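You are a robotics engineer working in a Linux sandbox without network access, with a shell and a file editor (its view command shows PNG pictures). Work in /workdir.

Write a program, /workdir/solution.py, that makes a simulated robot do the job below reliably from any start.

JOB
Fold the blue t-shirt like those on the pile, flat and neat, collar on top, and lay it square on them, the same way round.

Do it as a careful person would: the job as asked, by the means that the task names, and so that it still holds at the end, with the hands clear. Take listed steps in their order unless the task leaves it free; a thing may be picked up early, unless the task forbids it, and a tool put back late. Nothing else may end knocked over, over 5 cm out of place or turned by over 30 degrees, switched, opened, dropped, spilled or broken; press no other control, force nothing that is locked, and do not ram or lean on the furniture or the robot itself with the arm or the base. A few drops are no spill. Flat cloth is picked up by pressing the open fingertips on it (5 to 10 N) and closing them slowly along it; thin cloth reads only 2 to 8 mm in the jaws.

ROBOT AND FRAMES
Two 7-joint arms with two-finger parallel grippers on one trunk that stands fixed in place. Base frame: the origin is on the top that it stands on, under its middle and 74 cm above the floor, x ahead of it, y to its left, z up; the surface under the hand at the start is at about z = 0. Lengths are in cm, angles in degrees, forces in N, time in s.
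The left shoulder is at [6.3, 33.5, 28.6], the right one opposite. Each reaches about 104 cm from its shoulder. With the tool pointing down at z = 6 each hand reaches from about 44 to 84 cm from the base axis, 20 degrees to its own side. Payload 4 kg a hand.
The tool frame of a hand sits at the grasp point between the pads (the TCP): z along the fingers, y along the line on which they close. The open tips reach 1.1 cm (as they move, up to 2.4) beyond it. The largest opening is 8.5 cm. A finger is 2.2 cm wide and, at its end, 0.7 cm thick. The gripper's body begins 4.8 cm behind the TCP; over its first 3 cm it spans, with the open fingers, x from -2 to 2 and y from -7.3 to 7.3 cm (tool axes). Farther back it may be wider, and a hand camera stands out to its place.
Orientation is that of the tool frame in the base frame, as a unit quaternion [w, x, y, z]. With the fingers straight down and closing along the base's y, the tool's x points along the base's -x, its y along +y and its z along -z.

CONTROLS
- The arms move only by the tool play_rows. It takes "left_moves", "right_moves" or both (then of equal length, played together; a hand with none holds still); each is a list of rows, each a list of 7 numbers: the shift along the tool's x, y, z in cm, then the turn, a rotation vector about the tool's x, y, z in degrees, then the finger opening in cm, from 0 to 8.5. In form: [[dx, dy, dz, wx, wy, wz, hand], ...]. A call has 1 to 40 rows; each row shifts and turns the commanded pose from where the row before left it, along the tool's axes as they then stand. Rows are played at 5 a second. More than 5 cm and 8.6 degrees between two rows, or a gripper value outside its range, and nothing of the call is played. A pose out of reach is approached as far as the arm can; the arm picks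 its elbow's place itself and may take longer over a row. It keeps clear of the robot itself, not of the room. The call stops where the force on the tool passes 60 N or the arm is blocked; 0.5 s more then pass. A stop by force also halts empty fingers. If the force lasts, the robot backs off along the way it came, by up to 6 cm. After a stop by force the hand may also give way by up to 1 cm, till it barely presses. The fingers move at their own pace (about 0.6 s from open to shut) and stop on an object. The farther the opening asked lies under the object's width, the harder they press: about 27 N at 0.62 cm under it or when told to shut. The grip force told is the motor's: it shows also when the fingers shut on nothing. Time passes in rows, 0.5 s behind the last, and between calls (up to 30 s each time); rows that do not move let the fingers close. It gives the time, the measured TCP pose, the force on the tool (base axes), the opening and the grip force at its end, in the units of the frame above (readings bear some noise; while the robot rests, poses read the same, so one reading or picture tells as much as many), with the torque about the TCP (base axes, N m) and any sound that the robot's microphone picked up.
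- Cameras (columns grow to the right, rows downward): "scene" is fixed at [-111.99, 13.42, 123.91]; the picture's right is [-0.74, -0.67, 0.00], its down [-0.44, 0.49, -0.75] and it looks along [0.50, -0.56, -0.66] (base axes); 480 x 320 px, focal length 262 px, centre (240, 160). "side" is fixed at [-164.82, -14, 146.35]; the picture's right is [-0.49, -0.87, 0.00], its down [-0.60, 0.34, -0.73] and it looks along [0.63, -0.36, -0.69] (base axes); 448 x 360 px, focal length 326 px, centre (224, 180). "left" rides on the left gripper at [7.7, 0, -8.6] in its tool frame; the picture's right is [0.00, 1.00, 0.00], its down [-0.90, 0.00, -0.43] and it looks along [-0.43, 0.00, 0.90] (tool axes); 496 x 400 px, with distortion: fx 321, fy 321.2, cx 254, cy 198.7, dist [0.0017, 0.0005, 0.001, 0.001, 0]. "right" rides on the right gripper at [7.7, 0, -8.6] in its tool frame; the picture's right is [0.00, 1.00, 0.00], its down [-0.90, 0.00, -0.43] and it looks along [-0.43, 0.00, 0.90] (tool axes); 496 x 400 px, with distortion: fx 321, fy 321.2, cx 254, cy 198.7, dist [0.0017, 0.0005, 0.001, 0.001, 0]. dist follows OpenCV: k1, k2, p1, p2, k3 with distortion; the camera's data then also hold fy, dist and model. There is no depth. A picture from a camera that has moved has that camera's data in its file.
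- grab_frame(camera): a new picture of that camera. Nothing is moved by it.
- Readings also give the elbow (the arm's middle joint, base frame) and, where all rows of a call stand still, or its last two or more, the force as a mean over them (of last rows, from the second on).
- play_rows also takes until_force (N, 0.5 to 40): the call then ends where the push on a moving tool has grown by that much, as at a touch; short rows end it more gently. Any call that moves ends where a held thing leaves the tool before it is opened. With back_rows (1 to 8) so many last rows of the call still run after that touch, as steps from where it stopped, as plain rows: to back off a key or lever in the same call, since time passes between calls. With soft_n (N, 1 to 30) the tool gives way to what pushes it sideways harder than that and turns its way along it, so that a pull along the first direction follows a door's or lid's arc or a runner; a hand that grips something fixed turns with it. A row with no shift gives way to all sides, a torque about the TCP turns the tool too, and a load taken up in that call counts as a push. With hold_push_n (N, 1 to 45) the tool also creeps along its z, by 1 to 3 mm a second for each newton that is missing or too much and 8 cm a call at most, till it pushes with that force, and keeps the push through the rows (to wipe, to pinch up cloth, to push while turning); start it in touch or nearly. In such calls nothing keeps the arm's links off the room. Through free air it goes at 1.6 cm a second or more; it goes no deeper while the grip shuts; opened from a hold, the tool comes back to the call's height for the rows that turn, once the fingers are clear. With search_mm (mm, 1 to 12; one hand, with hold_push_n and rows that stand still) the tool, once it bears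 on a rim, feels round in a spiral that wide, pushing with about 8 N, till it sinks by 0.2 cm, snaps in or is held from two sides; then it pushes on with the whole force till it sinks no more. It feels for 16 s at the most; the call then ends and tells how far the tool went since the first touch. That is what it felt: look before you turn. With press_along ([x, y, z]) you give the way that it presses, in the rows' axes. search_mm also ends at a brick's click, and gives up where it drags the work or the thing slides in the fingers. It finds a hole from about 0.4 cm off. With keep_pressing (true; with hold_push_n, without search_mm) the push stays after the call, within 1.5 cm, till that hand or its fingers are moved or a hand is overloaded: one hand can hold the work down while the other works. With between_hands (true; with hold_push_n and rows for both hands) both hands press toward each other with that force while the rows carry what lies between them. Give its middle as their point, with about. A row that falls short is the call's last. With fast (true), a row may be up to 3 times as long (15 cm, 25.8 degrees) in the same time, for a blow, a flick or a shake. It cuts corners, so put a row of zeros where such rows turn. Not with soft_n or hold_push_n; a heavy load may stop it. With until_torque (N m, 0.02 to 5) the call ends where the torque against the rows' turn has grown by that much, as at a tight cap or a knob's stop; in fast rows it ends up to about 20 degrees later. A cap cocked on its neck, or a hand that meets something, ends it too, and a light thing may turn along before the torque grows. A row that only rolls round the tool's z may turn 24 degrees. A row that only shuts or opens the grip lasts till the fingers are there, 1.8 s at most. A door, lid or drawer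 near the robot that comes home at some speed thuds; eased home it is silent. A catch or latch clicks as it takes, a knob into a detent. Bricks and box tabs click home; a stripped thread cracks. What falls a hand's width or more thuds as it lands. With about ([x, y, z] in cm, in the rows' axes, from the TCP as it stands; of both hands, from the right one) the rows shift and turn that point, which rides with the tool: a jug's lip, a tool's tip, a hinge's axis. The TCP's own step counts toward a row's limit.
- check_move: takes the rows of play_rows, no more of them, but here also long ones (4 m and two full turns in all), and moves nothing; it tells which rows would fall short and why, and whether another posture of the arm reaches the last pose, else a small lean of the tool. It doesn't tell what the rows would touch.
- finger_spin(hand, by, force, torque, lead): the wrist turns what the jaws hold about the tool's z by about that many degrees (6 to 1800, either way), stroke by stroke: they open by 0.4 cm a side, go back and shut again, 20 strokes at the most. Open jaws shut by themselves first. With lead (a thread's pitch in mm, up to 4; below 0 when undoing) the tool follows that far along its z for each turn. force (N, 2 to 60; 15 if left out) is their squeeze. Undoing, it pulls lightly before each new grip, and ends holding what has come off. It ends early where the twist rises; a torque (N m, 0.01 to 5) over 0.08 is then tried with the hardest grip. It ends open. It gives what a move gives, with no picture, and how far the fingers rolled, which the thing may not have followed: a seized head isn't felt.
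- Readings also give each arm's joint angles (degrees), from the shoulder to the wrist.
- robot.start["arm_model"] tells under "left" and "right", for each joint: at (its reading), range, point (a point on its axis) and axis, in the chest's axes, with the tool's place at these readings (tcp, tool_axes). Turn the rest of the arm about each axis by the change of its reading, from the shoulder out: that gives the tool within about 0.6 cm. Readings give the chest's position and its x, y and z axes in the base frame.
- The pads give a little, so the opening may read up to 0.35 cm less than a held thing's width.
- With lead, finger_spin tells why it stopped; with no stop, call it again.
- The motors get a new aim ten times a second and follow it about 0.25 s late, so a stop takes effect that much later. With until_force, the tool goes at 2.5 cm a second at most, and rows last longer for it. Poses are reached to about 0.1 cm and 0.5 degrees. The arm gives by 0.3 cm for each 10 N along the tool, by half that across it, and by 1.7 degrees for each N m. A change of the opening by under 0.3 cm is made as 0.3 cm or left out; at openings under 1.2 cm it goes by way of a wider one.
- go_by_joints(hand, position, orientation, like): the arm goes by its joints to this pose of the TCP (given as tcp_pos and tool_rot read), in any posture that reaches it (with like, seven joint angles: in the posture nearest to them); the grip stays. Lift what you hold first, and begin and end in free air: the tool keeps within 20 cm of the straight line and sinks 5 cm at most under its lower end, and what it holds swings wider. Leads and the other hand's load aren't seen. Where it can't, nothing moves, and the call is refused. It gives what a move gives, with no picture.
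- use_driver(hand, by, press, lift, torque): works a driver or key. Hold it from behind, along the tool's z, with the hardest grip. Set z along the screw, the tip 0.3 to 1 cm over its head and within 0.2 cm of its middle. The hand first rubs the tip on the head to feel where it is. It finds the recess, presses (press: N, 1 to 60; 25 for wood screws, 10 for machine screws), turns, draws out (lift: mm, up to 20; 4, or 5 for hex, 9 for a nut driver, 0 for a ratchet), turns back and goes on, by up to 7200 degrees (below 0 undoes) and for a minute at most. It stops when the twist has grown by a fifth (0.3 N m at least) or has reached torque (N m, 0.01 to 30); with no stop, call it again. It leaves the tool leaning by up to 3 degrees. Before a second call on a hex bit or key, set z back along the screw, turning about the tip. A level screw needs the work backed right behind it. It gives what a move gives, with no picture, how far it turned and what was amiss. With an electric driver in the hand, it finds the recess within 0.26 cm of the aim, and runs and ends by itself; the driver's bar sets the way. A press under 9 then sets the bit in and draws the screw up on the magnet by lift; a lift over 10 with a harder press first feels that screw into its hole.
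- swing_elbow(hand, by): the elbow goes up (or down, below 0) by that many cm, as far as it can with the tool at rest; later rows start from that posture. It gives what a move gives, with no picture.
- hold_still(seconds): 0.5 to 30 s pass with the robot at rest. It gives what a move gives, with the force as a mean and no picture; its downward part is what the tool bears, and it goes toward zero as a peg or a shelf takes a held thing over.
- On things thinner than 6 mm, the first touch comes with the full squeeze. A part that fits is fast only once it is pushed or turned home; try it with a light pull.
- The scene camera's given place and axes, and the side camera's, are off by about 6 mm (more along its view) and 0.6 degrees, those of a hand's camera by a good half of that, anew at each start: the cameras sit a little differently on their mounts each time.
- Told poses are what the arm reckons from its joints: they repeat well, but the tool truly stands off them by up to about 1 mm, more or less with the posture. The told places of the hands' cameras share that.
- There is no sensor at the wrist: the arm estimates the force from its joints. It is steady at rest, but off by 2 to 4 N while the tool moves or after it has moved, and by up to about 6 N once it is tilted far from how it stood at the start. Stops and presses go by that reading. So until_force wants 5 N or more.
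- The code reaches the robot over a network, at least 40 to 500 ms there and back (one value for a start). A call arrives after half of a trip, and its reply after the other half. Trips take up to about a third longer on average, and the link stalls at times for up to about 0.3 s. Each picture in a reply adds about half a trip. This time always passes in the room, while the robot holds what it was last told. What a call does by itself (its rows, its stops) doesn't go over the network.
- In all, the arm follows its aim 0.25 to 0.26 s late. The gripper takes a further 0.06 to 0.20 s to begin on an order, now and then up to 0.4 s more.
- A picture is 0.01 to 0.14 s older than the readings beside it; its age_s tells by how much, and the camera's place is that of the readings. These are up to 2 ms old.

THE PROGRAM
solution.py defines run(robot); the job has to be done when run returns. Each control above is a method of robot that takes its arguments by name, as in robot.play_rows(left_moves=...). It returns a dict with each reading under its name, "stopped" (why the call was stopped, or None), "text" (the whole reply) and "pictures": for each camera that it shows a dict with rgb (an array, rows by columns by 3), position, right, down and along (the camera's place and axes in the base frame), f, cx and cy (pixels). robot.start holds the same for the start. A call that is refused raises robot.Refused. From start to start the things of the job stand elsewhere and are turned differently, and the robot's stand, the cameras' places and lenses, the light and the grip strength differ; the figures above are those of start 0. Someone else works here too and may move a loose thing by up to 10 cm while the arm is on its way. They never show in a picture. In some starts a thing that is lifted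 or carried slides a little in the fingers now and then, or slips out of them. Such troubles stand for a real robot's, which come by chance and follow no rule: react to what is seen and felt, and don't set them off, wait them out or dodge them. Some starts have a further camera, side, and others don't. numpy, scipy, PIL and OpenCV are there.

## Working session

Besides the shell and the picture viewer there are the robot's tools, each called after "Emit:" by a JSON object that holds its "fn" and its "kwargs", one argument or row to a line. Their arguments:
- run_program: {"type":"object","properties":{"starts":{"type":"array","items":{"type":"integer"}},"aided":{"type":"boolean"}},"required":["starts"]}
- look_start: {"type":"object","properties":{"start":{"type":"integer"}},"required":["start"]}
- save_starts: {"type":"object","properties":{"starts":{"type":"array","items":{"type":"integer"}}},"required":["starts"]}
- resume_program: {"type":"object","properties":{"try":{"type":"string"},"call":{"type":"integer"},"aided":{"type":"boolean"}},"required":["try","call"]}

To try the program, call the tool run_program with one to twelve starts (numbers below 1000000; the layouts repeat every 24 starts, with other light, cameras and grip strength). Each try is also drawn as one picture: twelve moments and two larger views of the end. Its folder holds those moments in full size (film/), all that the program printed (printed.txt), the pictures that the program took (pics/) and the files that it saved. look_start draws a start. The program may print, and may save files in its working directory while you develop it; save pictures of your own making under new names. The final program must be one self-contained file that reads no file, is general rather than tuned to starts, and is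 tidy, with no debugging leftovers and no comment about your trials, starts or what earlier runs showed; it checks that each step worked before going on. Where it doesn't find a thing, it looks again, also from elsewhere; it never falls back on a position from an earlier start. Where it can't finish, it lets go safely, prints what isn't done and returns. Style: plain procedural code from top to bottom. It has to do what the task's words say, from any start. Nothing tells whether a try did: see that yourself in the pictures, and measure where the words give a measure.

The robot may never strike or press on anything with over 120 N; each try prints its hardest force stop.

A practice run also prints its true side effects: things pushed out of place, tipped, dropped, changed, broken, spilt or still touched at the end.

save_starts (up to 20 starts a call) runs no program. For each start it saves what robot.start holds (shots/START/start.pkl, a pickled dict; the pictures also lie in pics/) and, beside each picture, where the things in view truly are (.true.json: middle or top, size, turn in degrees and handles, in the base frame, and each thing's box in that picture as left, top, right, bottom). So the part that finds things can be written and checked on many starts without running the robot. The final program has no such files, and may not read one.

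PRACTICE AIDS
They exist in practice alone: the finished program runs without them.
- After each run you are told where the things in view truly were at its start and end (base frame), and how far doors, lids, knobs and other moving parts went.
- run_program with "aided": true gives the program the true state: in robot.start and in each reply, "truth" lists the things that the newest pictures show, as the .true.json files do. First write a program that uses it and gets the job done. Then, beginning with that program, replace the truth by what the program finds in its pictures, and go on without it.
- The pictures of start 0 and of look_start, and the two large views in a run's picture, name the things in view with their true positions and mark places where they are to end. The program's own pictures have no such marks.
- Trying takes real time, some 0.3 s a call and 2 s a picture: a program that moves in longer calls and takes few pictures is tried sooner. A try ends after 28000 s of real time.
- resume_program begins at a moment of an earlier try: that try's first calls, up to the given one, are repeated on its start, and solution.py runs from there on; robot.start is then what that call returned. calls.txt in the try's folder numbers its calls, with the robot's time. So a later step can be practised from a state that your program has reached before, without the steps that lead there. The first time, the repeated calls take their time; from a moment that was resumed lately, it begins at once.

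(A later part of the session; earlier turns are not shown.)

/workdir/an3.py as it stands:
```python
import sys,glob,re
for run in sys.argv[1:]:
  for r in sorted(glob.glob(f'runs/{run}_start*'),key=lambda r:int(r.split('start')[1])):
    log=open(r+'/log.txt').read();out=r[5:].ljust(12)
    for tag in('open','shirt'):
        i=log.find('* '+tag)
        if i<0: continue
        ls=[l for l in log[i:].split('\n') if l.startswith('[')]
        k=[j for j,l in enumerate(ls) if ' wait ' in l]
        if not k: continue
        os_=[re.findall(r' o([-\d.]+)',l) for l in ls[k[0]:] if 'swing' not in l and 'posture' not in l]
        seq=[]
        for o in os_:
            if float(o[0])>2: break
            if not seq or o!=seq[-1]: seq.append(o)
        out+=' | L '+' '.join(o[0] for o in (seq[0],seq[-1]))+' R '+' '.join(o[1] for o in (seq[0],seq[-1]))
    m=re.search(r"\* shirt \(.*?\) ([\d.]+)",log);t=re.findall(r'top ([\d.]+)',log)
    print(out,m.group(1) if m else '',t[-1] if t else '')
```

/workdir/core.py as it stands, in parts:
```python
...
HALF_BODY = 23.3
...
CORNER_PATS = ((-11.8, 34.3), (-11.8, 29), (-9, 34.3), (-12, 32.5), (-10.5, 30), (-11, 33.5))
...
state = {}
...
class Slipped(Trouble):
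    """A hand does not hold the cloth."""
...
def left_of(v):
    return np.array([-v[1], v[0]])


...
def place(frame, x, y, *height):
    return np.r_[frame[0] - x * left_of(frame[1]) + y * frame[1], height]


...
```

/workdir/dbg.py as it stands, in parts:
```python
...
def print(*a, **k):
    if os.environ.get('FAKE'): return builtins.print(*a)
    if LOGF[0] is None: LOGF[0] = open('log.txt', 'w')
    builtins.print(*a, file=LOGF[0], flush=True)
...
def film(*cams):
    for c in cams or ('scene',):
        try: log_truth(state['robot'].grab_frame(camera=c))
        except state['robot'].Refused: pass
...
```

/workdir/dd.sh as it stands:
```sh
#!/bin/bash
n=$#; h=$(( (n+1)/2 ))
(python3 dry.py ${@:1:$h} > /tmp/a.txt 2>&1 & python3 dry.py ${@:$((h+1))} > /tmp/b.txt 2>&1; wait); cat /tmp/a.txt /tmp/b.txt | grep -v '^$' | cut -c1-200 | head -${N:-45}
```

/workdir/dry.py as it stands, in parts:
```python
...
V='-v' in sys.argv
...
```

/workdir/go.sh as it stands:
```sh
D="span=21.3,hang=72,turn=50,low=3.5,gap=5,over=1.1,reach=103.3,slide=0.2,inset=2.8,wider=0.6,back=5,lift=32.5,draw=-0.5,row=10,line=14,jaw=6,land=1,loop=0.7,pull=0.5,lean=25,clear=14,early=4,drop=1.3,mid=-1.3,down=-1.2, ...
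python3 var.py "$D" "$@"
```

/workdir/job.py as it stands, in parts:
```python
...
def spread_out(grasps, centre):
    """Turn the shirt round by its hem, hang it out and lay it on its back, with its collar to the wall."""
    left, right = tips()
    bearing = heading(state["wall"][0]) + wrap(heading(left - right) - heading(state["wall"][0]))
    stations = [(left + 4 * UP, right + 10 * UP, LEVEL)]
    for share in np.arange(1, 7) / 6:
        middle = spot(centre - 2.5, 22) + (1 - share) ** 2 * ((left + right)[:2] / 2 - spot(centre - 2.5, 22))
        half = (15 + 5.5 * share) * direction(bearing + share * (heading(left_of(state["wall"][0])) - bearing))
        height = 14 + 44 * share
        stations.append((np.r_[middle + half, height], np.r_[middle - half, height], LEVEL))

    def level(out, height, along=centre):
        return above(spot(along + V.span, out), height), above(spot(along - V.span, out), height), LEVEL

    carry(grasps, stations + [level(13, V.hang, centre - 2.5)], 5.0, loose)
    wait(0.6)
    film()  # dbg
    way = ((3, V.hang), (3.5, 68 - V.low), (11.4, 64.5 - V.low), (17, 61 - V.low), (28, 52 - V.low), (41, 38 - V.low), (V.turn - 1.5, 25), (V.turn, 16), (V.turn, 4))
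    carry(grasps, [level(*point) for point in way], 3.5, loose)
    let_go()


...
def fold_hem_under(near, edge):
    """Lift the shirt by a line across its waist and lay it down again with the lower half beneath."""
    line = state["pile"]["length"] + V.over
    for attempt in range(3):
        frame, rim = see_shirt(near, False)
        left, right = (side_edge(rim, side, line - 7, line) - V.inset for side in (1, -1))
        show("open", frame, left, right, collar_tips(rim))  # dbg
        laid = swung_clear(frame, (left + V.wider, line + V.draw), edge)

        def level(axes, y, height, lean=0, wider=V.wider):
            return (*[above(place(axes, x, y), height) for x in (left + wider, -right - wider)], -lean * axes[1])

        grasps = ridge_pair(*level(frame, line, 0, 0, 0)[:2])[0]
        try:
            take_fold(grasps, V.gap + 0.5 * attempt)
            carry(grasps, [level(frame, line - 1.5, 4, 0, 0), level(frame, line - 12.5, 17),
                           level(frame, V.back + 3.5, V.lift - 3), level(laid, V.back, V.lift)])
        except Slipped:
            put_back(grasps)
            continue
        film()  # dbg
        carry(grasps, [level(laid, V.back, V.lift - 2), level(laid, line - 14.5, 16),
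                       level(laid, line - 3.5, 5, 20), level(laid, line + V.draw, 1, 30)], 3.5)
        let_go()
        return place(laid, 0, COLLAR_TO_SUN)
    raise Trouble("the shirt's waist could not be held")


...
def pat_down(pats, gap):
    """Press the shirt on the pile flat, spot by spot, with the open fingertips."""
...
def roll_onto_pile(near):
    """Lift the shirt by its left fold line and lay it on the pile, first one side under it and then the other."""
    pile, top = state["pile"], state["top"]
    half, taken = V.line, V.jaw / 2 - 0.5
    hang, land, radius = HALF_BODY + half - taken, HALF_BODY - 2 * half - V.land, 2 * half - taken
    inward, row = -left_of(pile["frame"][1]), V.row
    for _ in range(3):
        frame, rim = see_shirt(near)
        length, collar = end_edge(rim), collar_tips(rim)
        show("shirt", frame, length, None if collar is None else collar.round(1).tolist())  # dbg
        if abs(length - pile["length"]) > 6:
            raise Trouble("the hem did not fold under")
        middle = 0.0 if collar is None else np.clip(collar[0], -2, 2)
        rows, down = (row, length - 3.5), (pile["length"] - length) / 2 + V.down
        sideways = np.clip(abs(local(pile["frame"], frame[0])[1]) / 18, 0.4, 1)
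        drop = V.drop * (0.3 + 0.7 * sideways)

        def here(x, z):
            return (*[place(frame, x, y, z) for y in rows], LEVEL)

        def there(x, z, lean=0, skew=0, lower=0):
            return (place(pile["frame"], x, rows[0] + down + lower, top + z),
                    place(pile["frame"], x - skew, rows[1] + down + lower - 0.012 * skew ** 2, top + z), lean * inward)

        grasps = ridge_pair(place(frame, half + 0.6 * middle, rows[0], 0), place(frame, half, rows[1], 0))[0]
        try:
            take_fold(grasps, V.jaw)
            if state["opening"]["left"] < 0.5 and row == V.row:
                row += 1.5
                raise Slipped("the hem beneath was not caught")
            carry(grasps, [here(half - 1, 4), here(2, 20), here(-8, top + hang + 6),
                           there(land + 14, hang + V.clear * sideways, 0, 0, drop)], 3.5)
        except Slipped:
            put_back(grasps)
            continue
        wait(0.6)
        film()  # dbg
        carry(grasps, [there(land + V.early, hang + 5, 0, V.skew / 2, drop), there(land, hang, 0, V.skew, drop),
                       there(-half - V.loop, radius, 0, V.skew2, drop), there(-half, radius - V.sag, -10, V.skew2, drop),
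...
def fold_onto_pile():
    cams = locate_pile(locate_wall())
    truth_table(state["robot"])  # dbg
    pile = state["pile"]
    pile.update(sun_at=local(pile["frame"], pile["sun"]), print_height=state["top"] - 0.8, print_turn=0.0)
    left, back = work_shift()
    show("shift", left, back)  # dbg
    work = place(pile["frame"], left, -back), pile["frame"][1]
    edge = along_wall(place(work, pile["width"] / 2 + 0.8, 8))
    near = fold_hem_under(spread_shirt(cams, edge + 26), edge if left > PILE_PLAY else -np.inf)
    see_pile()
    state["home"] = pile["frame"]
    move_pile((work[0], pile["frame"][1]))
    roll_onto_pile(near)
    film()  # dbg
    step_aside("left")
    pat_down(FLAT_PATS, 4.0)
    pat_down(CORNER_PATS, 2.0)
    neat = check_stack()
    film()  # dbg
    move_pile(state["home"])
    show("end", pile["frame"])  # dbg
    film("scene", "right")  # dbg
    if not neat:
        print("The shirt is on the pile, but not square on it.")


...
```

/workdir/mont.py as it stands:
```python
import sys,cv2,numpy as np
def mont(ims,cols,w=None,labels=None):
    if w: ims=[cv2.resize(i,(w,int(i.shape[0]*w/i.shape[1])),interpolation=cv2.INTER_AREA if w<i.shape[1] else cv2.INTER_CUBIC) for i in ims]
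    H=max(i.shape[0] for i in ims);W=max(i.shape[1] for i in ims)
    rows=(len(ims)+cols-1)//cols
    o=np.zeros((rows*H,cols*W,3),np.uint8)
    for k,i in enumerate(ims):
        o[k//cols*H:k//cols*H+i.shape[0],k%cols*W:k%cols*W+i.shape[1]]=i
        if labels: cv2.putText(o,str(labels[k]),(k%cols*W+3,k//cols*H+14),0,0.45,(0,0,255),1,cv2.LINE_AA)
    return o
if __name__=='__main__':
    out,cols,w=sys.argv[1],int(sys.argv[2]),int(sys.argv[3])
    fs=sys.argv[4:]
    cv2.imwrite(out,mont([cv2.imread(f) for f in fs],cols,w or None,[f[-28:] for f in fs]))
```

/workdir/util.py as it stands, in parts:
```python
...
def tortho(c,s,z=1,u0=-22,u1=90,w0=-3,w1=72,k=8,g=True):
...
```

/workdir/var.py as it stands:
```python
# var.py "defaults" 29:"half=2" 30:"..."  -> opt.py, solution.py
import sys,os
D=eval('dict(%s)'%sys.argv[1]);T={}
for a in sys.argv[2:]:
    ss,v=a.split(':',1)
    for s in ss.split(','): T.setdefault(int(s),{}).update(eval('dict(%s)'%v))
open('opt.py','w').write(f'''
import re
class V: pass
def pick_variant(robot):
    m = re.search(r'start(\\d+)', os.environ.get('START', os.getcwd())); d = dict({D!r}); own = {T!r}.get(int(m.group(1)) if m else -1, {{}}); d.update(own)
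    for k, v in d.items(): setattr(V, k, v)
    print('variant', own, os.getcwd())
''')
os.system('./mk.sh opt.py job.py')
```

Emit:
{"fn": "run_program", "kwargs": {
  "starts": [145,159,151,175,128,129,131,132,134,146,148,150]
}}

```text
start 145: the program ran to its end; ended at 236 s after 97 calls; force stops 0; side effects: none; picture: runs/043_start145/film.png
truly, at the start (base frame, cm): blue t-shirt middle [29.4, -17.0, 3.3], its own corners (two of the hem, then the upper outer ends) [[14.9, -33.3, 0.2], [22.5, 2.8, 0.2], [41.6, -12.4, 0.1], [36.8, -23.8, 0.1]], the middle of its top edge [32.8, -18.4, 7.3], 25% lying open; folded blue t-shirt middle [19.8, -57.8, 2.9], turned -93.0 degrees; folded blue t-shirt middle [21.5, -57.9, 0.9], turned -96.0 degrees
truly, at the end (base frame, cm): blue t-shirt middle [17.1, -57.2, 5.0], its own corners (two of the hem, then the upper outer ends) [[30.1, -52.7, 4.3], [27.6, -61.1, 4.4], [21.5, -52.3, 4.0], [22.3, -59.3, 5.2]], the middle of its top edge [35.7, -57.8, 4.1], 30% lying open; folded blue t-shirt middle [18.9, -56.7, 2.9], turned -93.0 degrees; folded blue t-shirt middle [20.4, -55.9, 0.9], turned -93.0 degrees

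start 159: the program ran to its end; ended at 244 s after 96 calls; force stops 0; side effects: none; picture: runs/043_start159/film.png
truly, at the start (base frame, cm): blue t-shirt middle [30.3, -16.8, 3.3], its own corners (two of the hem, then the upper outer ends) [[21.8, -36.8, 0.2], [17.6, -0.1, 0.2], [40.5, -8.6, 0.1], [39.5, -20.9, 0.1]], the middle of its top edge [34.1, -17.0, 7.3], 25% lying open; folded blue t-shirt middle [23.4, -59.0, 2.9], turned -88.0 degrees; folded blue t-shirt middle [25.0, -58.3, 0.9], turned -90.0 degrees
truly, at the end (base frame, cm): blue t-shirt middle [21.1, -58.4, 5.0], its own corners (two of the hem, then the upper outer ends) [[32.1, -49.5, 5.3], [32.2, -58.8, 4.4], [26.9, -51.6, 4.0], [27.0, -62.3, 4.9]], the middle of its top edge [40.2, -57.9, 4.1], 30% lying open; folded blue t-shirt middle [22.2, -58.0, 2.9], turned -88.0 degrees; folded blue t-shirt middle [23.6, -57.5, 0.9], turned -89.0 degrees

start 151: the program ran to its end; ended at 188 s after 78 calls; force stops 0; side effects: none; picture: runs/043_start151/film.png
truly, at the start (base frame, cm): blue t-shirt middle [17.1, -7.5, 3.3], its own corners (two of the hem, then the upper outer ends) [[25.9, -27.4, 0.2], [-3.8, -5.5, 0.2], [18.0, 5.5, 0.1], [26.3, -3.5, 0.1]], the middle of its top edge [19.8, -4.9, 7.3], 24% lying open; folded blue t-shirt middle [38.0, -44.7, 2.9], turned -44.0 degrees; yellow lead middle [60.8, -64.5, 0.2]; folded blue t-shirt middle [38.9, -43.2, 0.9], turned -47.0 degrees; yellow plug middle [67.3, -54.3, 0.6], turned -45.0 degrees; blue lead middle [69.1, -72.9, 0.2]; yellow plug middle [71.0, -58.0, 0.6], turned -45.0 degrees; blue plug middle [75.6, -62.7, 0.5], turned -45.0 degrees; blue plug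 middle [79.3, -66.3, 0.6], turned -45.0 degrees
truly, at the end (base frame, cm): blue t-shirt middle [36.8, -45.0, 5.0], its own corners (two of the hem, then the upper outer ends) [[42.3, -33.8, 4.5], [45.0, -39.2, 4.5], [38.6, -37.3, 4.0], [44.7, -43.2, 4.8]], the middle of its top edge [50.7, -31.4, 4.1], 30% lying open; folded blue t-shirt middle [38.0, -44.7, 2.9], turned -44.0 degrees; folded blue t-shirt middle [38.9, -43.2, 0.9], turned -47.0 degrees

start 175: the program ran to its end; ended at 181 s after 78 calls; force stops 0; side effects: none; picture: runs/043_start175/film.png
truly, at the start (base frame, cm): blue t-shirt middle [17.1, -7.5, 3.3], its own corners (two of the hem, then the upper outer ends) [[25.9, -27.4, 0.2], [-3.8, -5.5, 0.2], [18.0, 5.5, 0.1], [26.3, -3.5, 0.1]], the middle of its top edge [19.8, -4.9, 7.3], 24% lying open; folded blue t-shirt middle [38.0, -44.7, 2.9], turned -44.0 degrees; folded blue t-shirt middle [38.9, -43.2, 0.9], turned -47.0 degrees; yellow lead middle [60.8, -64.5, 0.2]; yellow plug middle [67.3, -54.3, 0.6], turned -45.0 degrees; yellow plug middle [71.0, -58.0, 0.6], turned -45.0 degrees
truly, at the end (base frame, cm): blue t-shirt middle [37.4, -44.9, 4.9], its own corners (two of the hem, then the upper outer ends) [[41.2, -31.7, 5.1], [45.3, -39.6, 4.5], [37.4, -35.8, 4.1], [45.3, -43.3, 4.9]], the middle of its top edge [50.9, -31.0, 4.0], 30% lying open; folded blue t-shirt middle [38.0, -44.7, 2.9], turned -44.0 degrees; folded blue t-shirt middle [38.9, -43.2, 0.9], turned -47.0 degrees

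start 128: the program ran to its end; ended at 264 s after 102 calls; force stops 0; side effects: none; picture: runs/043_start128/film.png
truly, at the start (base frame, cm): blue t-shirt middle [27.9, -13.8, 3.3], its own corners (two of the hem, then the upper outer ends) [[18.3, -33.3, 0.2], [16.0, 3.5, 0.2], [38.4, -6.1, 0.1], [36.8, -18.3, 0.1]], the middle of its top edge [31.6, -14.2, 7.3], 25% lying open; folded blue t-shirt middle [16.1, -59.0, 2.9], turned -89.0 degrees; folded blue t-shirt middle [17.8, -58.5, 0.9], turned -91.0 degrees
truly, at the end (base frame, cm): blue t-shirt middle [14.9, -58.3, 4.9], its own corners (two of the hem, then the upper outer ends) [[27.4, -51.7, 5.0], [24.5, -58.5, 4.5], [20.7, -51.8, 4.0], [21.1, -58.9, 5.2]], the middle of its top edge [33.8, -58.2, 4.1], 30% lying open; folded blue t-shirt middle [15.6, -58.1, 2.9], turned -89.0 degrees; folded blue t-shirt middle [17.1, -57.7, 0.9], turned -90.0 degrees

start 129: the program ran to its end; ended at 212 s after 89 calls; force stops 0; side effects: none; picture: runs/043_start129/film.png
truly, at the start (base frame, cm): blue t-shirt middle [36.0, -23.1, 3.3], its own corners (two of the hem, then the upper outer ends) [[41.5, -44.2, 0.2], [15.7, -17.7, 0.2], [39.0, -10.4, 0.1], [45.7, -20.7, 0.1]], the middle of its top edge [39.1, -21.0, 7.3], 25% lying open; folded blue t-shirt middle [57.9, -60.2, 2.9], turned -44.0 degrees; folded blue t-shirt middle [58.7, -58.6, 0.9], turned -46.0 degrees
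truly, at the end (base frame, cm): blue t-shirt middle [56.6, -61.7, 4.9], its own corners (two of the hem, then the upper outer ends) [[62.1, -49.7, 4.4], [65.6, -55.2, 4.1], [57.0, -53.9, 4.0], [64.3, -57.1, 4.9]], the middle of its top edge [70.1, -48.3, 4.1], 30% lying open; folded blue t-shirt middle [57.3, -61.0, 2.9], turned -44.0 degrees; folded blue t-shirt middle [58.2, -59.4, 0.9], turned -45.0 degrees

start 131: the program ran to its end; ended at 222 s after 88 calls; force stops 0; side effects: none; picture: runs/043_start131/film.png
truly, at the start (base frame, cm): blue t-shirt middle [33.5, -23.7, 3.3], its own corners (two of the hem, then the upper outer ends) [[37.1, -45.1, 0.2], [13.7, -16.6, 0.2], [37.5, -11.3, 0.1], [43.4, -22.1, 0.1]], the middle of its top edge [36.7, -21.8, 7.3], 25% lying open; folded blue t-shirt middle [57.2, -54.5, 2.9], turned -43.0 degrees; folded blue t-shirt middle [57.9, -52.9, 0.9], turned -45.0 degrees
truly, at the end (base frame, cm): blue t-shirt middle [56.2, -55.7, 4.9], its own corners (two of the hem, then the upper outer ends) [[61.9, -42.9, 5.0], [66.1, -48.9, 4.1], [56.0, -49.4, 4.0], [64.4, -53.4, 4.8]], the middle of its top edge [68.1, -42.1, 4.1], 29% lying open; folded blue t-shirt middle [56.5, -55.1, 2.9], turned -42.0 degrees; folded blue t-shirt middle [57.4, -53.6, 0.9], turned -44.0 degrees

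start 132: the program ran to its end; ended at 214 s after 86 calls; force stops 0; side effects: none; picture: runs/043_start132/film.png
truly, at the start (base frame, cm): blue t-shirt middle [32.8, -20.7, 3.3], its own corners (two of the hem, then the upper outer ends) [[39.4, -41.4, 0.2], [12.3, -16.4, 0.2], [35.1, -7.8, 0.1], [42.4, -17.7, 0.1]], the middle of its top edge [35.8, -18.4, 7.3], 25% lying open; folded blue t-shirt middle [53.4, -58.2, 2.9], turned -44.0 degrees; folded blue t-shirt middle [54.3, -56.6, 0.9], turned -46.0 degrees
truly, at the end (base frame, cm): blue t-shirt middle [51.6, -58.5, 4.9], its own corners (two of the hem, then the upper outer ends) [[57.6, -46.5, 4.1], [60.1, -52.3, 4.4], [51.7, -51.8, 4.0], [58.3, -54.8, 4.8]], the middle of its top edge [64.1, -43.9, 4.1], 30% lying open; folded blue t-shirt middle [52.7, -58.3, 2.9], turned -43.0 degrees; folded blue t-shirt middle [53.4, -56.8, 0.9], turned -45.0 degrees

start 134: the program ran to its end; ended at 227 s after 100 calls; force stops 0; side effects: none; picture: runs/043_start134/film.png
truly, at the start (base frame, cm): blue t-shirt middle [33.4, -23.3, 3.3], its own corners (two of the hem, then the upper outer ends) [[38.6, -44.4, 0.2], [13.1, -17.7, 0.2], [36.5, -10.6, 0.1], [43.1, -20.9, 0.1]], the middle of its top edge [36.5, -21.2, 7.3], 25% lying open; folded blue t-shirt middle [54.2, -57.0, 2.9], turned -46.0 degrees; folded blue t-shirt middle [55.2, -55.6, 0.9], turned -48.0 degrees
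truly, at the end (base frame, cm): blue t-shirt middle [52.4, -58.4, 5.0], its own corners (two of the hem, then the upper outer ends) [[55.2, -44.0, 4.6], [58.6, -47.8, 4.4], [48.3, -45.4, 4.2], [54.9, -53.5, 5.1]], the middle of its top edge [68.3, -48.8, 4.1], 27% lying open; folded blue t-shirt middle [53.5, -58.1, 2.9], turned -45.0 degrees; folded blue t-shirt middle [54.7, -56.4, 0.9], turned -46.0 degrees

start 146: the program ran to its end; ended at 233 s after 89 calls; force stops 0; side effects: none; picture: runs/043_start146/film.png
truly, at the start (base frame, cm): blue t-shirt middle [38.8, -23.8, 3.3], its own corners (two of the hem, then the upper outer ends) [[45.1, -44.6, 0.2], [18.3, -19.2, 0.2], [41.3, -11.0, 0.1], [48.4, -21.0, 0.1]], the middle of its top edge [41.8, -21.6, 7.3], 25% lying open; folded blue t-shirt middle [55.9, -61.8, 2.9], turned -46.0 degrees; folded blue t-shirt middle [56.9, -60.5, 0.9], turned -49.0 degrees
truly, at the end (base frame, cm): blue t-shirt middle [54.5, -63.2, 4.9], its own corners (two of the hem, then the upper outer ends) [[59.8, -50.1, 4.3], [63.6, -56.6, 4.3], [56.8, -56.3, 4.0], [61.9, -63.0, 4.9]], the middle of its top edge [68.0, -50.3, 4.1], 29% lying open; folded blue t-shirt middle [54.9, -62.5, 2.9], turned -46.0 degrees; folded blue t-shirt middle [56.1, -60.9, 0.9], turned -47.0 degrees

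start 148: the program ran to its end; ended at 215 s after 93 calls; force stops 0; side effects: none; picture: runs/043_start148/film.png
truly, at the start (base frame, cm): blue t-shirt middle [40.6, -24.0, 3.3], its own corners (two of the hem, then the upper outer ends) [[46.4, -45.0, 0.2], [20.2, -19.0, 0.2], [43.3, -11.3, 0.1], [50.3, -21.4, 0.1]], the middle of its top edge [43.6, -21.8, 7.3], 25% lying open; folded blue t-shirt middle [57.7, -60.8, 2.9], turned -42.0 degrees; folded blue t-shirt middle [58.3, -59.2, 0.9], turned -45.0 degrees
truly, at the end (base frame, cm): blue t-shirt middle [57.1, -62.6, 4.9], its own corners (two of the hem, then the upper outer ends) [[63.1, -47.3, 4.1], [67.5, -54.6, 4.1], [56.7, -57.5, 4.0], [63.1, -62.1, 4.9]], the middle of its top edge [69.1, -49.2, 4.1], 29% lying open; folded blue t-shirt middle [57.1, -61.7, 2.9], turned -42.0 degrees; folded blue t-shirt middle [57.9, -59.9, 0.9], turned -43.0 degrees

start 150: the program ran to its end; ended at 203 s after 89 calls; force stops 0; side effects: none; picture: runs/043_start150/film.png
truly, at the start (base frame, cm): blue t-shirt middle [34.7, -17.3, 3.3], its own corners (two of the hem, then the upper outer ends) [[42.3, -37.7, 0.2], [13.9, -14.2, 0.2], [36.3, -4.4, 0.1], [44.1, -13.9, 0.1]], the middle of its top edge [37.5, -14.9, 7.3], 25% lying open; folded blue t-shirt middle [53.4, -58.2, 2.9], turned -44.0 degrees; folded blue t-shirt middle [54.3, -56.6, 0.9], turned -46.0 degrees
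truly, at the end (base frame, cm): blue t-shirt middle [52.5, -60.0, 4.9], its own corners (two of the hem, then the upper outer ends) [[57.1, -45.8, 4.3], [60.4, -53.1, 4.5], [53.1, -50.9, 4.0], [59.5, -57.8, 4.9]], the middle of its top edge [65.6, -46.1, 4.1], 30% lying open; folded blue t-shirt middle [53.0, -59.1, 2.9], turned -43.0 degrees; folded blue t-shirt middle [53.8, -57.4, 0.9], turned -44.0 degrees
```

```bash
cd /workdir && python3 an3.py 043 && grep -H "\* stack" runs/043*/log.txt | cut -c10- && I=0 python3 zm.py 043 4 10 145,159,151,175,128,129,131,132,134,146,148,150
```

```text
043_start128 | L 0.4 0.4 R 0.4 0.43 | L 0.72 0.65 R 0.72 0.68 36.27 
043_start129 | L 0.61 0.49 R 0.75 0.67 | L 0.72 0.64 R 0.67 0.64 36.38 
043_start131 | L 0.32 0.36 R 0.4 0.4 | L 0.8 0.64 R 0.72 0.68 35.05 
043_start132 | L 0.32 0.32 R 0.41 0.41 | L 0.61 0.55 R 0.84 0.72 36.33 
043_start134 | L 0.35 0.35 R 0.35 0.35 | L 0.45 0.45 R 0.45 0.45 36.43 
043_start145 | L 0.4 0.4 R 0.4 0.4 | L 0.64 0.52 R 0.76 0.68 35.59 
043_start146 | L 0.42 0.34 R 0.3 0.34 | L 0.76 0.61 R 0.65 0.65 35.86 
043_start148 | L 0.49 0.49 R 0.53 0.53 | L 0.73 0.63 R 0.73 0.59 35.0 
043_start150 | L 0.33 0.33 R 0.41 0.41 | L 0.59 0.55 R 0.81 0.7 36.01 
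043_start151 | L 0.4 0.4 R 0.64 0.35 | L 0.64 0.59 R 0.73 0.64 37.16 
043_start159 | L 0.35 0.35 R 0.4 0.4 | L 0.68 0.65 R 0.68 0.6 36.52 
043_start175 | L 0.36 0.32 R 0.6 0.41 | L 0.76 0.71 R 0.76 0.69 37.01 
start128/log.txt:   * stack [-0.8, 16.1] -1.16 [0.8, 1.1]
start129/log.txt:   * stack [-0.1, 16.3] -1.61 [1.1, 1.5]
start131/log.txt:   * stack [0.5, 17.0] -0.74 [1.1, 0.9]
start132/log.txt:   * stack [0.9, 16.6] -2.46 [1.6, 1.7]
start134/log.txt:   * stack [-5.6, 16.6] 38.12 [1.4, 2.0]
start145/log.txt:   * stack [-0.7, 16.5] 1.1 [1.3, 1.0]
start146/log.txt:   * stack [0.1, 16.6] -0.65 [0.9, 1.4]
start148/log.txt:   * stack [-0.9, 16.9] 0.43 [1.1, 1.1]
start150/log.txt:   * stack [-1.0, 16.6] -4.7 [1.2, 1.4]
start151/log.txt:   * stack [-0.5, 16.4] -0.79 [1.2, 1.5]
start159/log.txt:   * stack [-1.2, 16.2] 0.46 [0.9, 1.9]
start175/log.txt:   * stack [-0.0, 15.5] -1.21 [1.0, 1.9]
```

View /workdir/v/a.png

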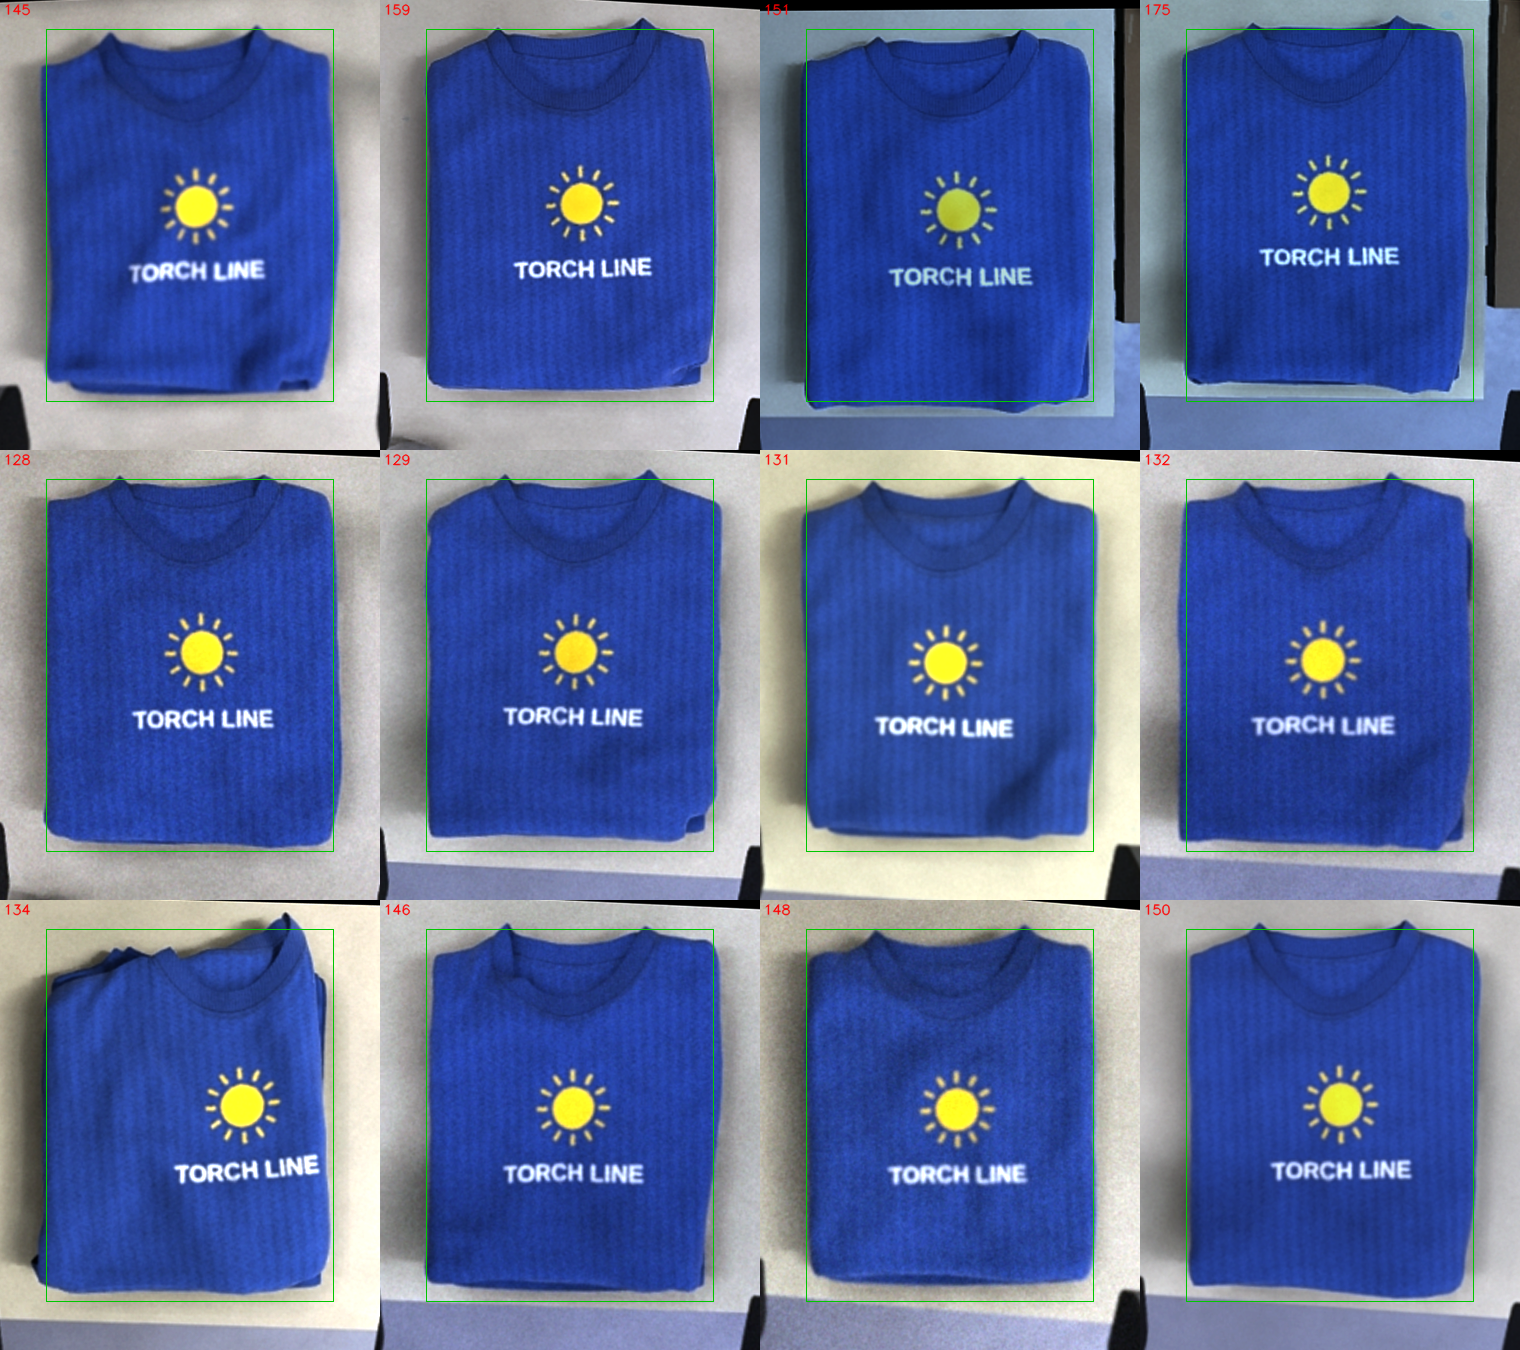

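```bash
cd /workdir; cp job.py job_043.py; sed -n '/\* open/,$p' runs/043_start134/log.txt | grep -v "^      J" | cut -c1-190 | awk '/\* open/||/\* shirt/{n=0} {n++} n<16' | head -60; cat zh.py
```

```text
   * open ('F', [44.8, 5.5], -0.0) 21.2 19.2 [77.1, 43.6]
   * swung 5.61 5.61
[592s t=79.3] play  l:[65.1, 41.9, 11.2] [-12, 13, 136] F[1, 1, 1] o5.05 r:[25.2, 42.1, 11.3] [-6, 6, 135] F[-1, 1, 2] o5.05
[594s t=81.1] swing right  l:[65.1, 41.9, 11.1] [-12, 13, 136] F[0, 0, 1] o5.05 r:[25.1, 41.9, 11.3] [-6, 6, 135] F[0, 1, 2] o5.05 right hand out of reach, approached as far as the arm can: 
[629s t=84.8] play  l:[65.2, 42.1, 2.8] [-13, 12, 135] F[0, -1, 5] o0.35 r:[25.2, 42.0, 2.8] [-6, 6, 136] F[3, 2, 6] o0.35
[643s t=85.8] wait  l:[65.2, 42.1, 2.8] [-13, 12, 135] F[0, -2, 5] o0.35 r:[25.2, 42.0, 2.8] [-6, 6, 136] F[3, 2, 6] o0.35
[705s t=89.9] play  l:[67.0, 7.7, 34.5] [-7, 18, 129] F[0, -1, -2] o0.35 r:[26.0, 13.1, 34.4] [-6, 7, 127] F[2, 2, 0] o0.33
[769s t=94.7] play  l:[71.3, 38.4, 3.2] [-11, 14, 128] F[0, -1, 2] o0.35 r:[30.4, 43.9, 3.4] [-5, 7, 128] F[1, 3, 3] o0.35
[792s t=97.1] play  l:[70.2, 38.5, 13.1] [-11, 14, 128] F[0, 0, 0] o2.95 r:[29.9, 44.0, 13.3] [-5, 7, 128] F[1, 0, 0] o3.05
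[794s t=99.0] play  l:[49.7, 20.1, 38.2] [0, 0, 128] F[1, 0, 0] o8.53 r:[29.9, 44.0, 13.3] [-5, 7, 128] F[1, 1, 0] o3.05
[797s t=102.4] play  l:[49.7, 20.1, 38.2] [0, 0, 128] F[1, 0, 0] o8.53 r:[-0.2, 54.7, 45.1] [14, 14, 225] F[1, 2, 1] o8.47
   cam 8
   * pile ('F', [-0.9, 29.6], -1.0)
[799s t=103.5] play  l:[49.1, 20.0, 38.3] [0, 0, 128] F[0, 1, -1] o8.53 r:[-0.2, 54.7, 45.1] [14, 14, 225] F[1, 2, 1] o8.47
[802s t=107.4] play  l:[49.1, 20.0, 38.3] [0, 0, 128] F[0, 1, 0] o8.53 r:[-18.5, 47.8, 14.9] [6, -6, 134] F[2, 0, 1] o8.47
   * shirt ('F', [43.8, 6.8], -8.3) 36.43 [1.1, -0.9]
[835s t=130.4] play  l:[59.9, 14.7, 11.4] [0, 0, 219] F[0, -1, 1] o6.05 r:[62.5, 37.1, 11.5] [-7, -6, 219] F[1, 1, 1] o6.0
[836s t=131.3] swing right  l:[59.9, 14.7, 11.4] [0, 0, 219] F[0, -1, 1] o6.05 r:[62.5, 37.1, 11.5] [-7, -6, 219] F[1, 1, 1] o6.0 right hand out of reach, approached as far as the arm can: r
[873s t=134.7] play  l:[59.5, 14.7, 2.8] [0, 0, 219] F[0, -1, 10] o0.55 r:[62.4, 37.0, 2.9] [-7, -6, 219] F[3, 0, 8] o0.45
[894s t=135.8] wait  l:[59.5, 14.7, 2.8] [0, 0, 219] F[2, -1, 10] o0.45 r:[62.4, 37.0, 2.9] [-7, -6, 219] F[3, 0, 8] o0.45
[911s t=136.5] play  l:[60.0, 14.6, 2.9] [-1, 0, 219] F[1, -2, 0] o0.45 r:[62.4, 37.0, 2.9] [-7, -6, 219] F[4, 0, 8] o0.45
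[942s t=138.1] play  l:[60.0, 14.6, 2.9] [-1, 0, 219] F[1, -2, 1] o0.45 r:[62.5, 37.2, 3.0] [-7, -6, 219] F[3, 1, 2] o0.45
[969s t=140.6] play  l:[60.1, 14.6, 13.0] [-1, 0, 219] F[1, 0, -1] o3.05 r:[62.4, 36.7, 13.0] [-7, -6, 219] F[1, 2, 1] o3.05
[972s t=144.2] play  l:[60.1, 14.6, 12.9] [-1, 0, 219] F[2, 0, -1] o3.05 r:[4.2, 36.0, 44.1] [7, -3, 159] F[3, 1, 2] o8.53
[973s t=146.2] play  l:[54.0, 29.6, 44.9] [20, 9, 225] F[1, 0, 1] o8.53 r:[4.2, 36.0, 44.1] [7, -3, 159] F[3, 1, 2] o8.53
   cam 11
   * shirt ('F', [47.4, 7.0], -9.0) 36.1 [0.7, -1.0]
[978s t=149.6] play  l:[63.4, 15.7, 11.2] [-7, -6, 218] F[0, 0, 1] o6.0 r:[66.3, 36.9, 11.3] [-7, -6, 218] F[2, 1, 1] o6.0
[979s t=150.5] swing right  l:[63.4, 15.7, 11.3] [-7, -6, 218] F[0, 0, 2] o6.0 r:[66.3, 36.8, 11.4] [-7, -6, 218] F[2, 1, 1] o6.0 right hand out of reach, approached as far as the arm can: r
[1017s t=153.3] play  l:[63.2, 15.7, 3.0] [-6, -6, 218] F[0, -2, 13] o0.8 r:[66.3, 36.5, 3.0] [-7, -5, 217] F[4, 1, 14] o0.72
[1032s t=154.4] wait  l:[63.2, 15.7, 3.0] [-6, -6, 218] F[0, -2, 13] o0.8 r:[66.3, 36.5, 3.0] [-7, -5, 217] F[4, 1, 14] o0.72
[1129s t=160.7] play  l:[21.3, 41.0, 53.1] [32, -43, 223] F[2, 0, 0] o0.68 r:[19.9, 62.3, 54.4] [7, -19, 226] F[2, 0, 2] o0.6
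[1140s t=161.9] wait  l:[21.4, 40.9, 53.0] [32, -43, 223] F[2, 1, -1] o0.68 r:[19.9, 62.3, 54.4] [7, -19, 226] F[2, 0, 2] o0.6
[1293s t=171.3] play  l:[24.6, 40.1, 7.7] [12, -23, 226] F[0, -1, 2] o0.65 r:[22.8, 61.4, 8.0] [-10, -3, 228] F[2, 0, 4] o0.45
[1328s t=173.9] play  l:[25.9, 39.6, 17.8] [11, -23, 226] F[0, -1, 1] o3.05 r:[22.5, 60.9, 17.9] [-11, -3, 228] F[1, 2, 0] o3.05
[1332s t=177.1] play  l:[62.0, 20.0, 38.4] [0, 0, 136] F[0, -2, 0] o8.47 r:[22.5, 60.9, 18.0] [-11, -3, 228] F[1, 2, 0] o3.05
[1334s t=179.7] play  l:[62.0, 20.0, 38.4] [0, 0, 136] F[0, -2, 0] o8.47 r:[2.5, 61.7, 15.5] [0, 0, 138] F[2, 2, 0] o4.05
[1337s t=183.2] posture  l:[62.0, 20.0, 38.4] [0, 0, 136] F[0, -2, 0] o8.47 r:[2.5, 61.7, 15.5] [0, 0, 138] F[2, 1, 0] o4.05
   wanted right [-24.  34.  28.  93. -18.  58.  16.]
[1468s t=191.9] play  l:[62.0, 20.0, 38.3] [0, 0, 136] F[0, -2, 0] o8.47 r:[8.7, 43.0, 12.5] [0, 0, 138] F[0, 2, 0] o4.05
[1580s t=199.8] play  l:[62.0, 20.0, 38.3] [0, 0, 136] F[1, -1, -1] o8.47 r:[22.0, 63.4, 12.9] [-9, 8, 137] F[2, 0, 1] o4.05
# zh.py cols scale run:start,... : enhanced zoom of the H picture. env BOX, TAG
import sys,glob,re,os;from util import *
ims=[];names=[];k=float(sys.argv[2]);x0,x1,y0,y1=map(float,os.environ.get('BOX','-36,36,-4,41').split(','))
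for tag in sys.argv[3].split(','):
    run,s=tag.split(':');r=f'runs/{run}_start{s}';s=int(s);log=open(r+'/log.txt').read()
    m=list(re.finditer(r"\* "+os.environ.get('TAG','shirt')+r" \('F', \[([-\d.]+), ([-\d.]+)\], ([-\d.]+)\)",log))[0];u,w,a=map(float,m.groups());a=np.radians(a)
    cam=pickle.load(open(sorted(glob.glob(r+'/cam*.pkl'))[int(re.findall(r'cam (\d+)',log[:m.start()])[-1])-1],'rb'))[0]
    X,Y=np.meshgrid(np.arange(x1,x0,-1/k),np.arange(y0,y1,1/k));uv=proj(cam,tframe(s)(u+X*np.cos(a)-Y*np.sin(a),w+X*np.sin(a)+Y*np.cos(a),1))[0].astype(np.float32)
    im=cv2.remap(np.ascontiguousarray(cam['rgb'][...,::-1]),uv[...,0],uv[...,1],cv2.INTER_CUBIC).astype(np.float32)
    b=np.median(im[im[...,0]>im[...,2]+20][:,0]);im=np.clip(255*(np.clip(im,0,999)/b*0.72)**1.5,0,255).astype(np.uint8);ims.append(im);names.append(tag)
cv2.imwrite('v/a.png',mont(ims,int(sys.argv[1]),None,names))
```

```bash
cd /workdir && python3 - <<'E'
from util import *
ims=[tortho(pickle.load(open(f'runs/043_start134/cam{n:02d}.pkl','rb'))[0],134,1,10,85,-2,56,8) for n in (7,10,11)]
cv2.imwrite('v/a.png',mont(ims,3,None,['7','10','11']))
E
```

```text
(no output)
```

View /workdir/v/a.png

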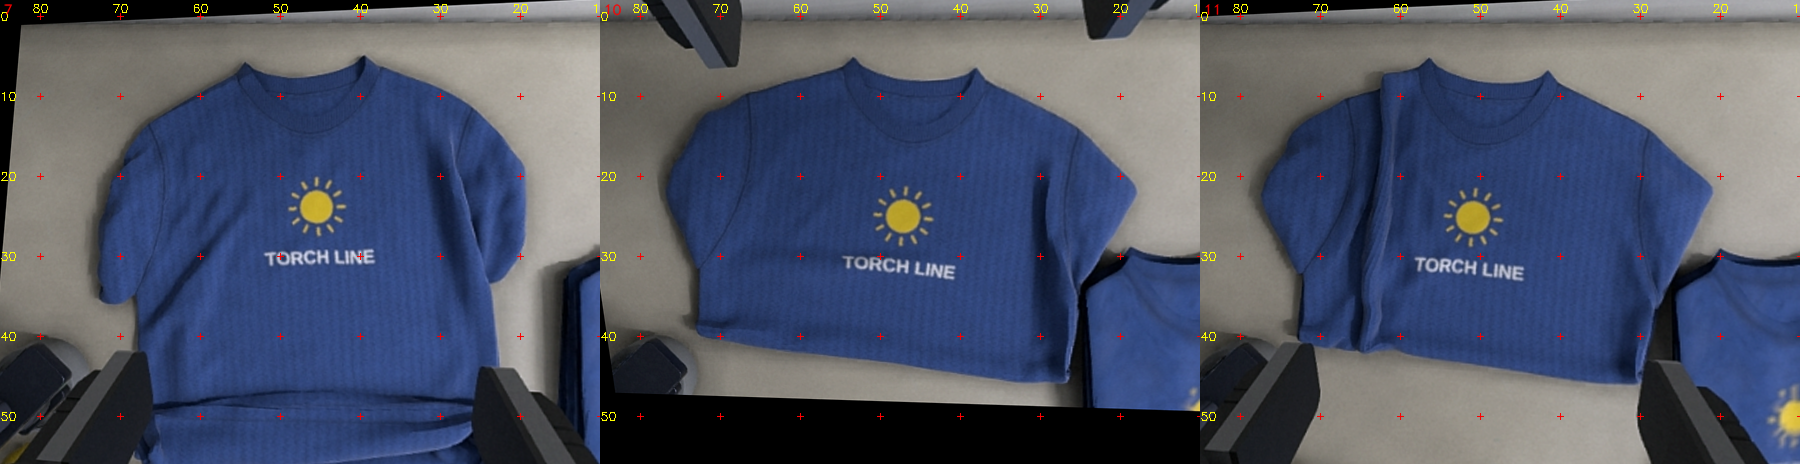

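```bash
cd /workdir && cat > an5.py <<'E'
import sys,glob,re
rows=[]
for run in sys.argv[1:]:
  for r in sorted(glob.glob(f'runs/{run}_start*')):
    log=open(r+'/log.txt').read()
    i=log.find('* shirt')
    if i<0: continue
    l=[l for l in log[i:].split('\n') if l.startswith('[') and ' wait ' in l]
    if not l: continue
    m=re.findall(r'\[([-\d.]+), ([-\d.]+), ([-\d.]+)\] \[([-\d]+), ([-\d]+), [-\d]+\] F\[[-\d]+, [-\d]+, ([-\d]+)\] o([\d.]+)',l[0])
    H=re.search(r"\* shirt \(.*?\) ([\d.]+)",log).group(1)
    for h,x in zip('LR',m): rows.append((h,float(x[6]),int(x[5]),float(x[2]),round((int(x[3])**2+int(x[4])**2)**.5),r[5:].replace('_start',':'),H))
for h in 'LR':
    rs=sorted(x for x in rows if x[0]==h)
    print(h,*[f'{x[1]}/F{x[2]}/z{x[3]}/l{x[4]}'+(f'({x[5]} H{x[6]})' if x[1]<0.6 else '') for x in rs])
E
python3 an5.py 039 040 042 043; grep -n "wait\|hold" runs/043_start134/calls.txt
```

```text
L 0.39/F7/z2.9/l18(042:81 H37.74) 0.43/F10/z2.9/l8(042:127 H36.69) 0.45/F10/z2.8/l0(043:134 H36.43) 0.59/F7/z2.9/l0(040:65 H35.36) 0.59/F9/z2.8/l0(040:61 H36.9) 0.59/F11/z2.9/l0(043:150 H36.01) 0.6/F9/z3.0/l18 0.61/F10/z3.0/l9 0.63/F8/z2.8/l0 0.63/F9/z2.9/l9 0.64/F6/z2.9/l18 0.64/F7/z2.9/l1 0.64/F10/z2.9/l9 0.64/F11/z2.9/l8 0.64/F13/z2.9/l0 0.65/F8/z2.9/l9 0.65/F10/z3.0/l18 0.66/F9/z2.9/l0 0.68/F8/z2.9/l0 0.68/F8/z2.9/l0 0.68/F12/z2.9/l9 0.69/F6/z2.9/l1 0.72/F8/z2.9/l0 0.72/F8/z2.9/l9 0.72/F11/z2.9/l8 0.72/F11/z2.9/l9 0.72/F11/z2.9/l9 0.72/F13/z3.1/l17 0.73/F12/z2.9/l9 0.73/F14/z2.9/l0 0.75/F12/z2.9/l9 0.76/F6/z2.8/l0 0.76/F7/z2.9/l9 0.76/F8/z2.8/l0 0.76/F10/z2.9/l0 0.76/F10/z2.9/l9 0.76/F12/z3.0/l9 0.77/F10/z3.0/l8 0.79/F11/z2.9/l0 0.8/F9/z2.9/l0 0.8/F11/z3.0/l9 0.81/F8/z2.9/l9 0.81/F10/z2.8/l0 0.84/F9/z2.9/l9 0.85/F12/z3.0/l9
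R 0.45/F8/z2.9/l9(043:134 H36.43) 0.56/F7/z2.8/l0(039:51 H35.3) 0.59/F6/z2.9/l9(040:66 H36.65) 0.6/F6/z2.8/l0 0.63/F9/z2.9/l9 0.63/F10/z2.8/l0 0.64/F11/z2.8/l0 0.64/F11/z3.0/l9 0.65/F7/z2.9/l9 0.65/F11/z2.8/l0 0.67/F7/z2.9/l9 0.67/F10/z2.8/l0 0.67/F12/z2.9/l9 0.68/F6/z2.8/l0 0.68/F8/z2.8/l0 0.68/F10/z2.8/l0 0.68/F11/z2.9/l0 0.68/F11/z2.9/l9 0.72/F8/z2.8/l0 0.72/F8/z2.8/l0 0.72/F8/z2.9/l8 0.72/F9/z2.9/l9 0.72/F10/z2.9/l0 0.72/F10/z2.9/l8 0.72/F10/z2.9/l9 0.72/F11/z2.9/l9 0.73/F6/z2.9/l9 0.73/F7/z2.8/l1 0.73/F10/z2.8/l1 0.73/F12/z2.9/l8 0.75/F11/z2.9/l9 0.76/F8/z2.9/l0 0.76/F8/z2.9/l8 0.76/F8/z2.9/l8 0.76/F11/z2.8/l0 0.76/F11/z2.8/l0 0.76/F11/z2.9/l8 0.76/F11/z2.9/l9 0.77/F8/z2.9/l0 0.77/F13/z3.0/l9 0.81/F8/z2.8/l9 0.81/F10/z2.9/l9 0.84/F9/z2.9/l9 0.84/F11/z2.9/l9 0.86/F10/z2.8/l1
15:15 25.7 s hold_still
23:23 38.6 s hold_still
28:28 55.6 s hold_still
39:39 85.8 s hold_still
62:62 135.8 s hold_still
72:72 154.4 s hold_still
74:74 161.9 s hold_still
```

```bash
cd /workdir && python3 - <<'E'
s=open('job.py').read()
def rep(a,b):
    global s
    assert s.count(a)==1,a
    s=s.replace(a,b)
rep('''    half, taken = V.line, V.jaw / 2 - 0.5
    hang, land, radius = HALF_BODY + half - taken, HALF_BODY - 2 * half - V.land, 2 * half - taken
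    inward, row = -left_of(pile["frame"][1]), V.row
    for _ in range(3):
''','''    half, inward = V.line, -left_of(pile["frame"][1])
    for attempt in range(3):
        pleat = V.pleat if attempt else 0.0     # cloth that an earlier pinch has left standing on the fold line
        taken = V.jaw / 2 - 0.5 + pleat * V.kept
        hang, land, radius = HALF_BODY + half - taken, HALF_BODY - 2 * half - V.land, 2 * half - taken
''')
rep("rows, down = (row, length - 3.5)","rows, down = (V.row + bool(attempt), length - 3.5)")
rep('''place(frame, half + 0.6 * middle, rows[0], 0), place(frame, half, rows[1], 0))[0]''','''place(frame, half - pleat / 2 + 0.6 * middle, rows[0], 0),
                            place(frame, half - pleat / 2, rows[1], 0))[0]''')
rep('''            if state["opening"]["left"] < 0.5 and row == V.row:
                row += 1.5
                raise Slipped("the hem beneath was not caught")
''','''            if V.force and not attempt: raise Slipped("test")  # dbg
            if min(state["opening"].values()) < 0.5 and not attempt:
                raise Slipped("the hem beneath was not caught")
''')
rep('''    line = state["pile"]["length"] + V.over
    for attempt in range(3):
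''','''    for attempt in range(3):
        line = state["pile"]["length"] + V.over - 1.2 * bool(attempt)
''')
rep('''    pat_down(CORNER_PATS, 2.0)
''','''    film()  # dbg
    pat_down(CORNER_PATS, 2.0)
    if V.more: film(); pat_down(((-12.3, 35), (-12.5, 31), (-12.5, 26), (-10.5, 35), (-7, 34.5), (-10, 32), (-11.5, 34)), 1.0)  # dbg
''')
open('job.py','w').write(s)
E
sed -i 's/drag=10"/drag=10,pleat=3.6,kept=0.2,force=0,more=0"/' go.sh && bash go.sh 152,153,154,155,156:"force=1" 155,156:"pleat=5" 157,158,160,161:"jaw=7" 157,158,162,163,164,152:"more=1" && N=20 ./dd.sh 8 9
```

```text
===== 8 A
* shift 10.0 * centre 57.0 * wait 15 
   !! fold_onto_pile>move_pile>push_pile>go {'rwall': 1.0} 
   !! fold_onto_pile>move_pile>push_pile {'rwall': 1.0} 
   !! fold_onto_pile>move_pile>push_pile {'rwall': 1.0} 
 sim t 228 postures 1 cpu 16
===== 9 B
* shift 16.0 * centre 50.0 * wait 30 * swung 6.0 
 sim t 201 postures 1 cpu 16
```

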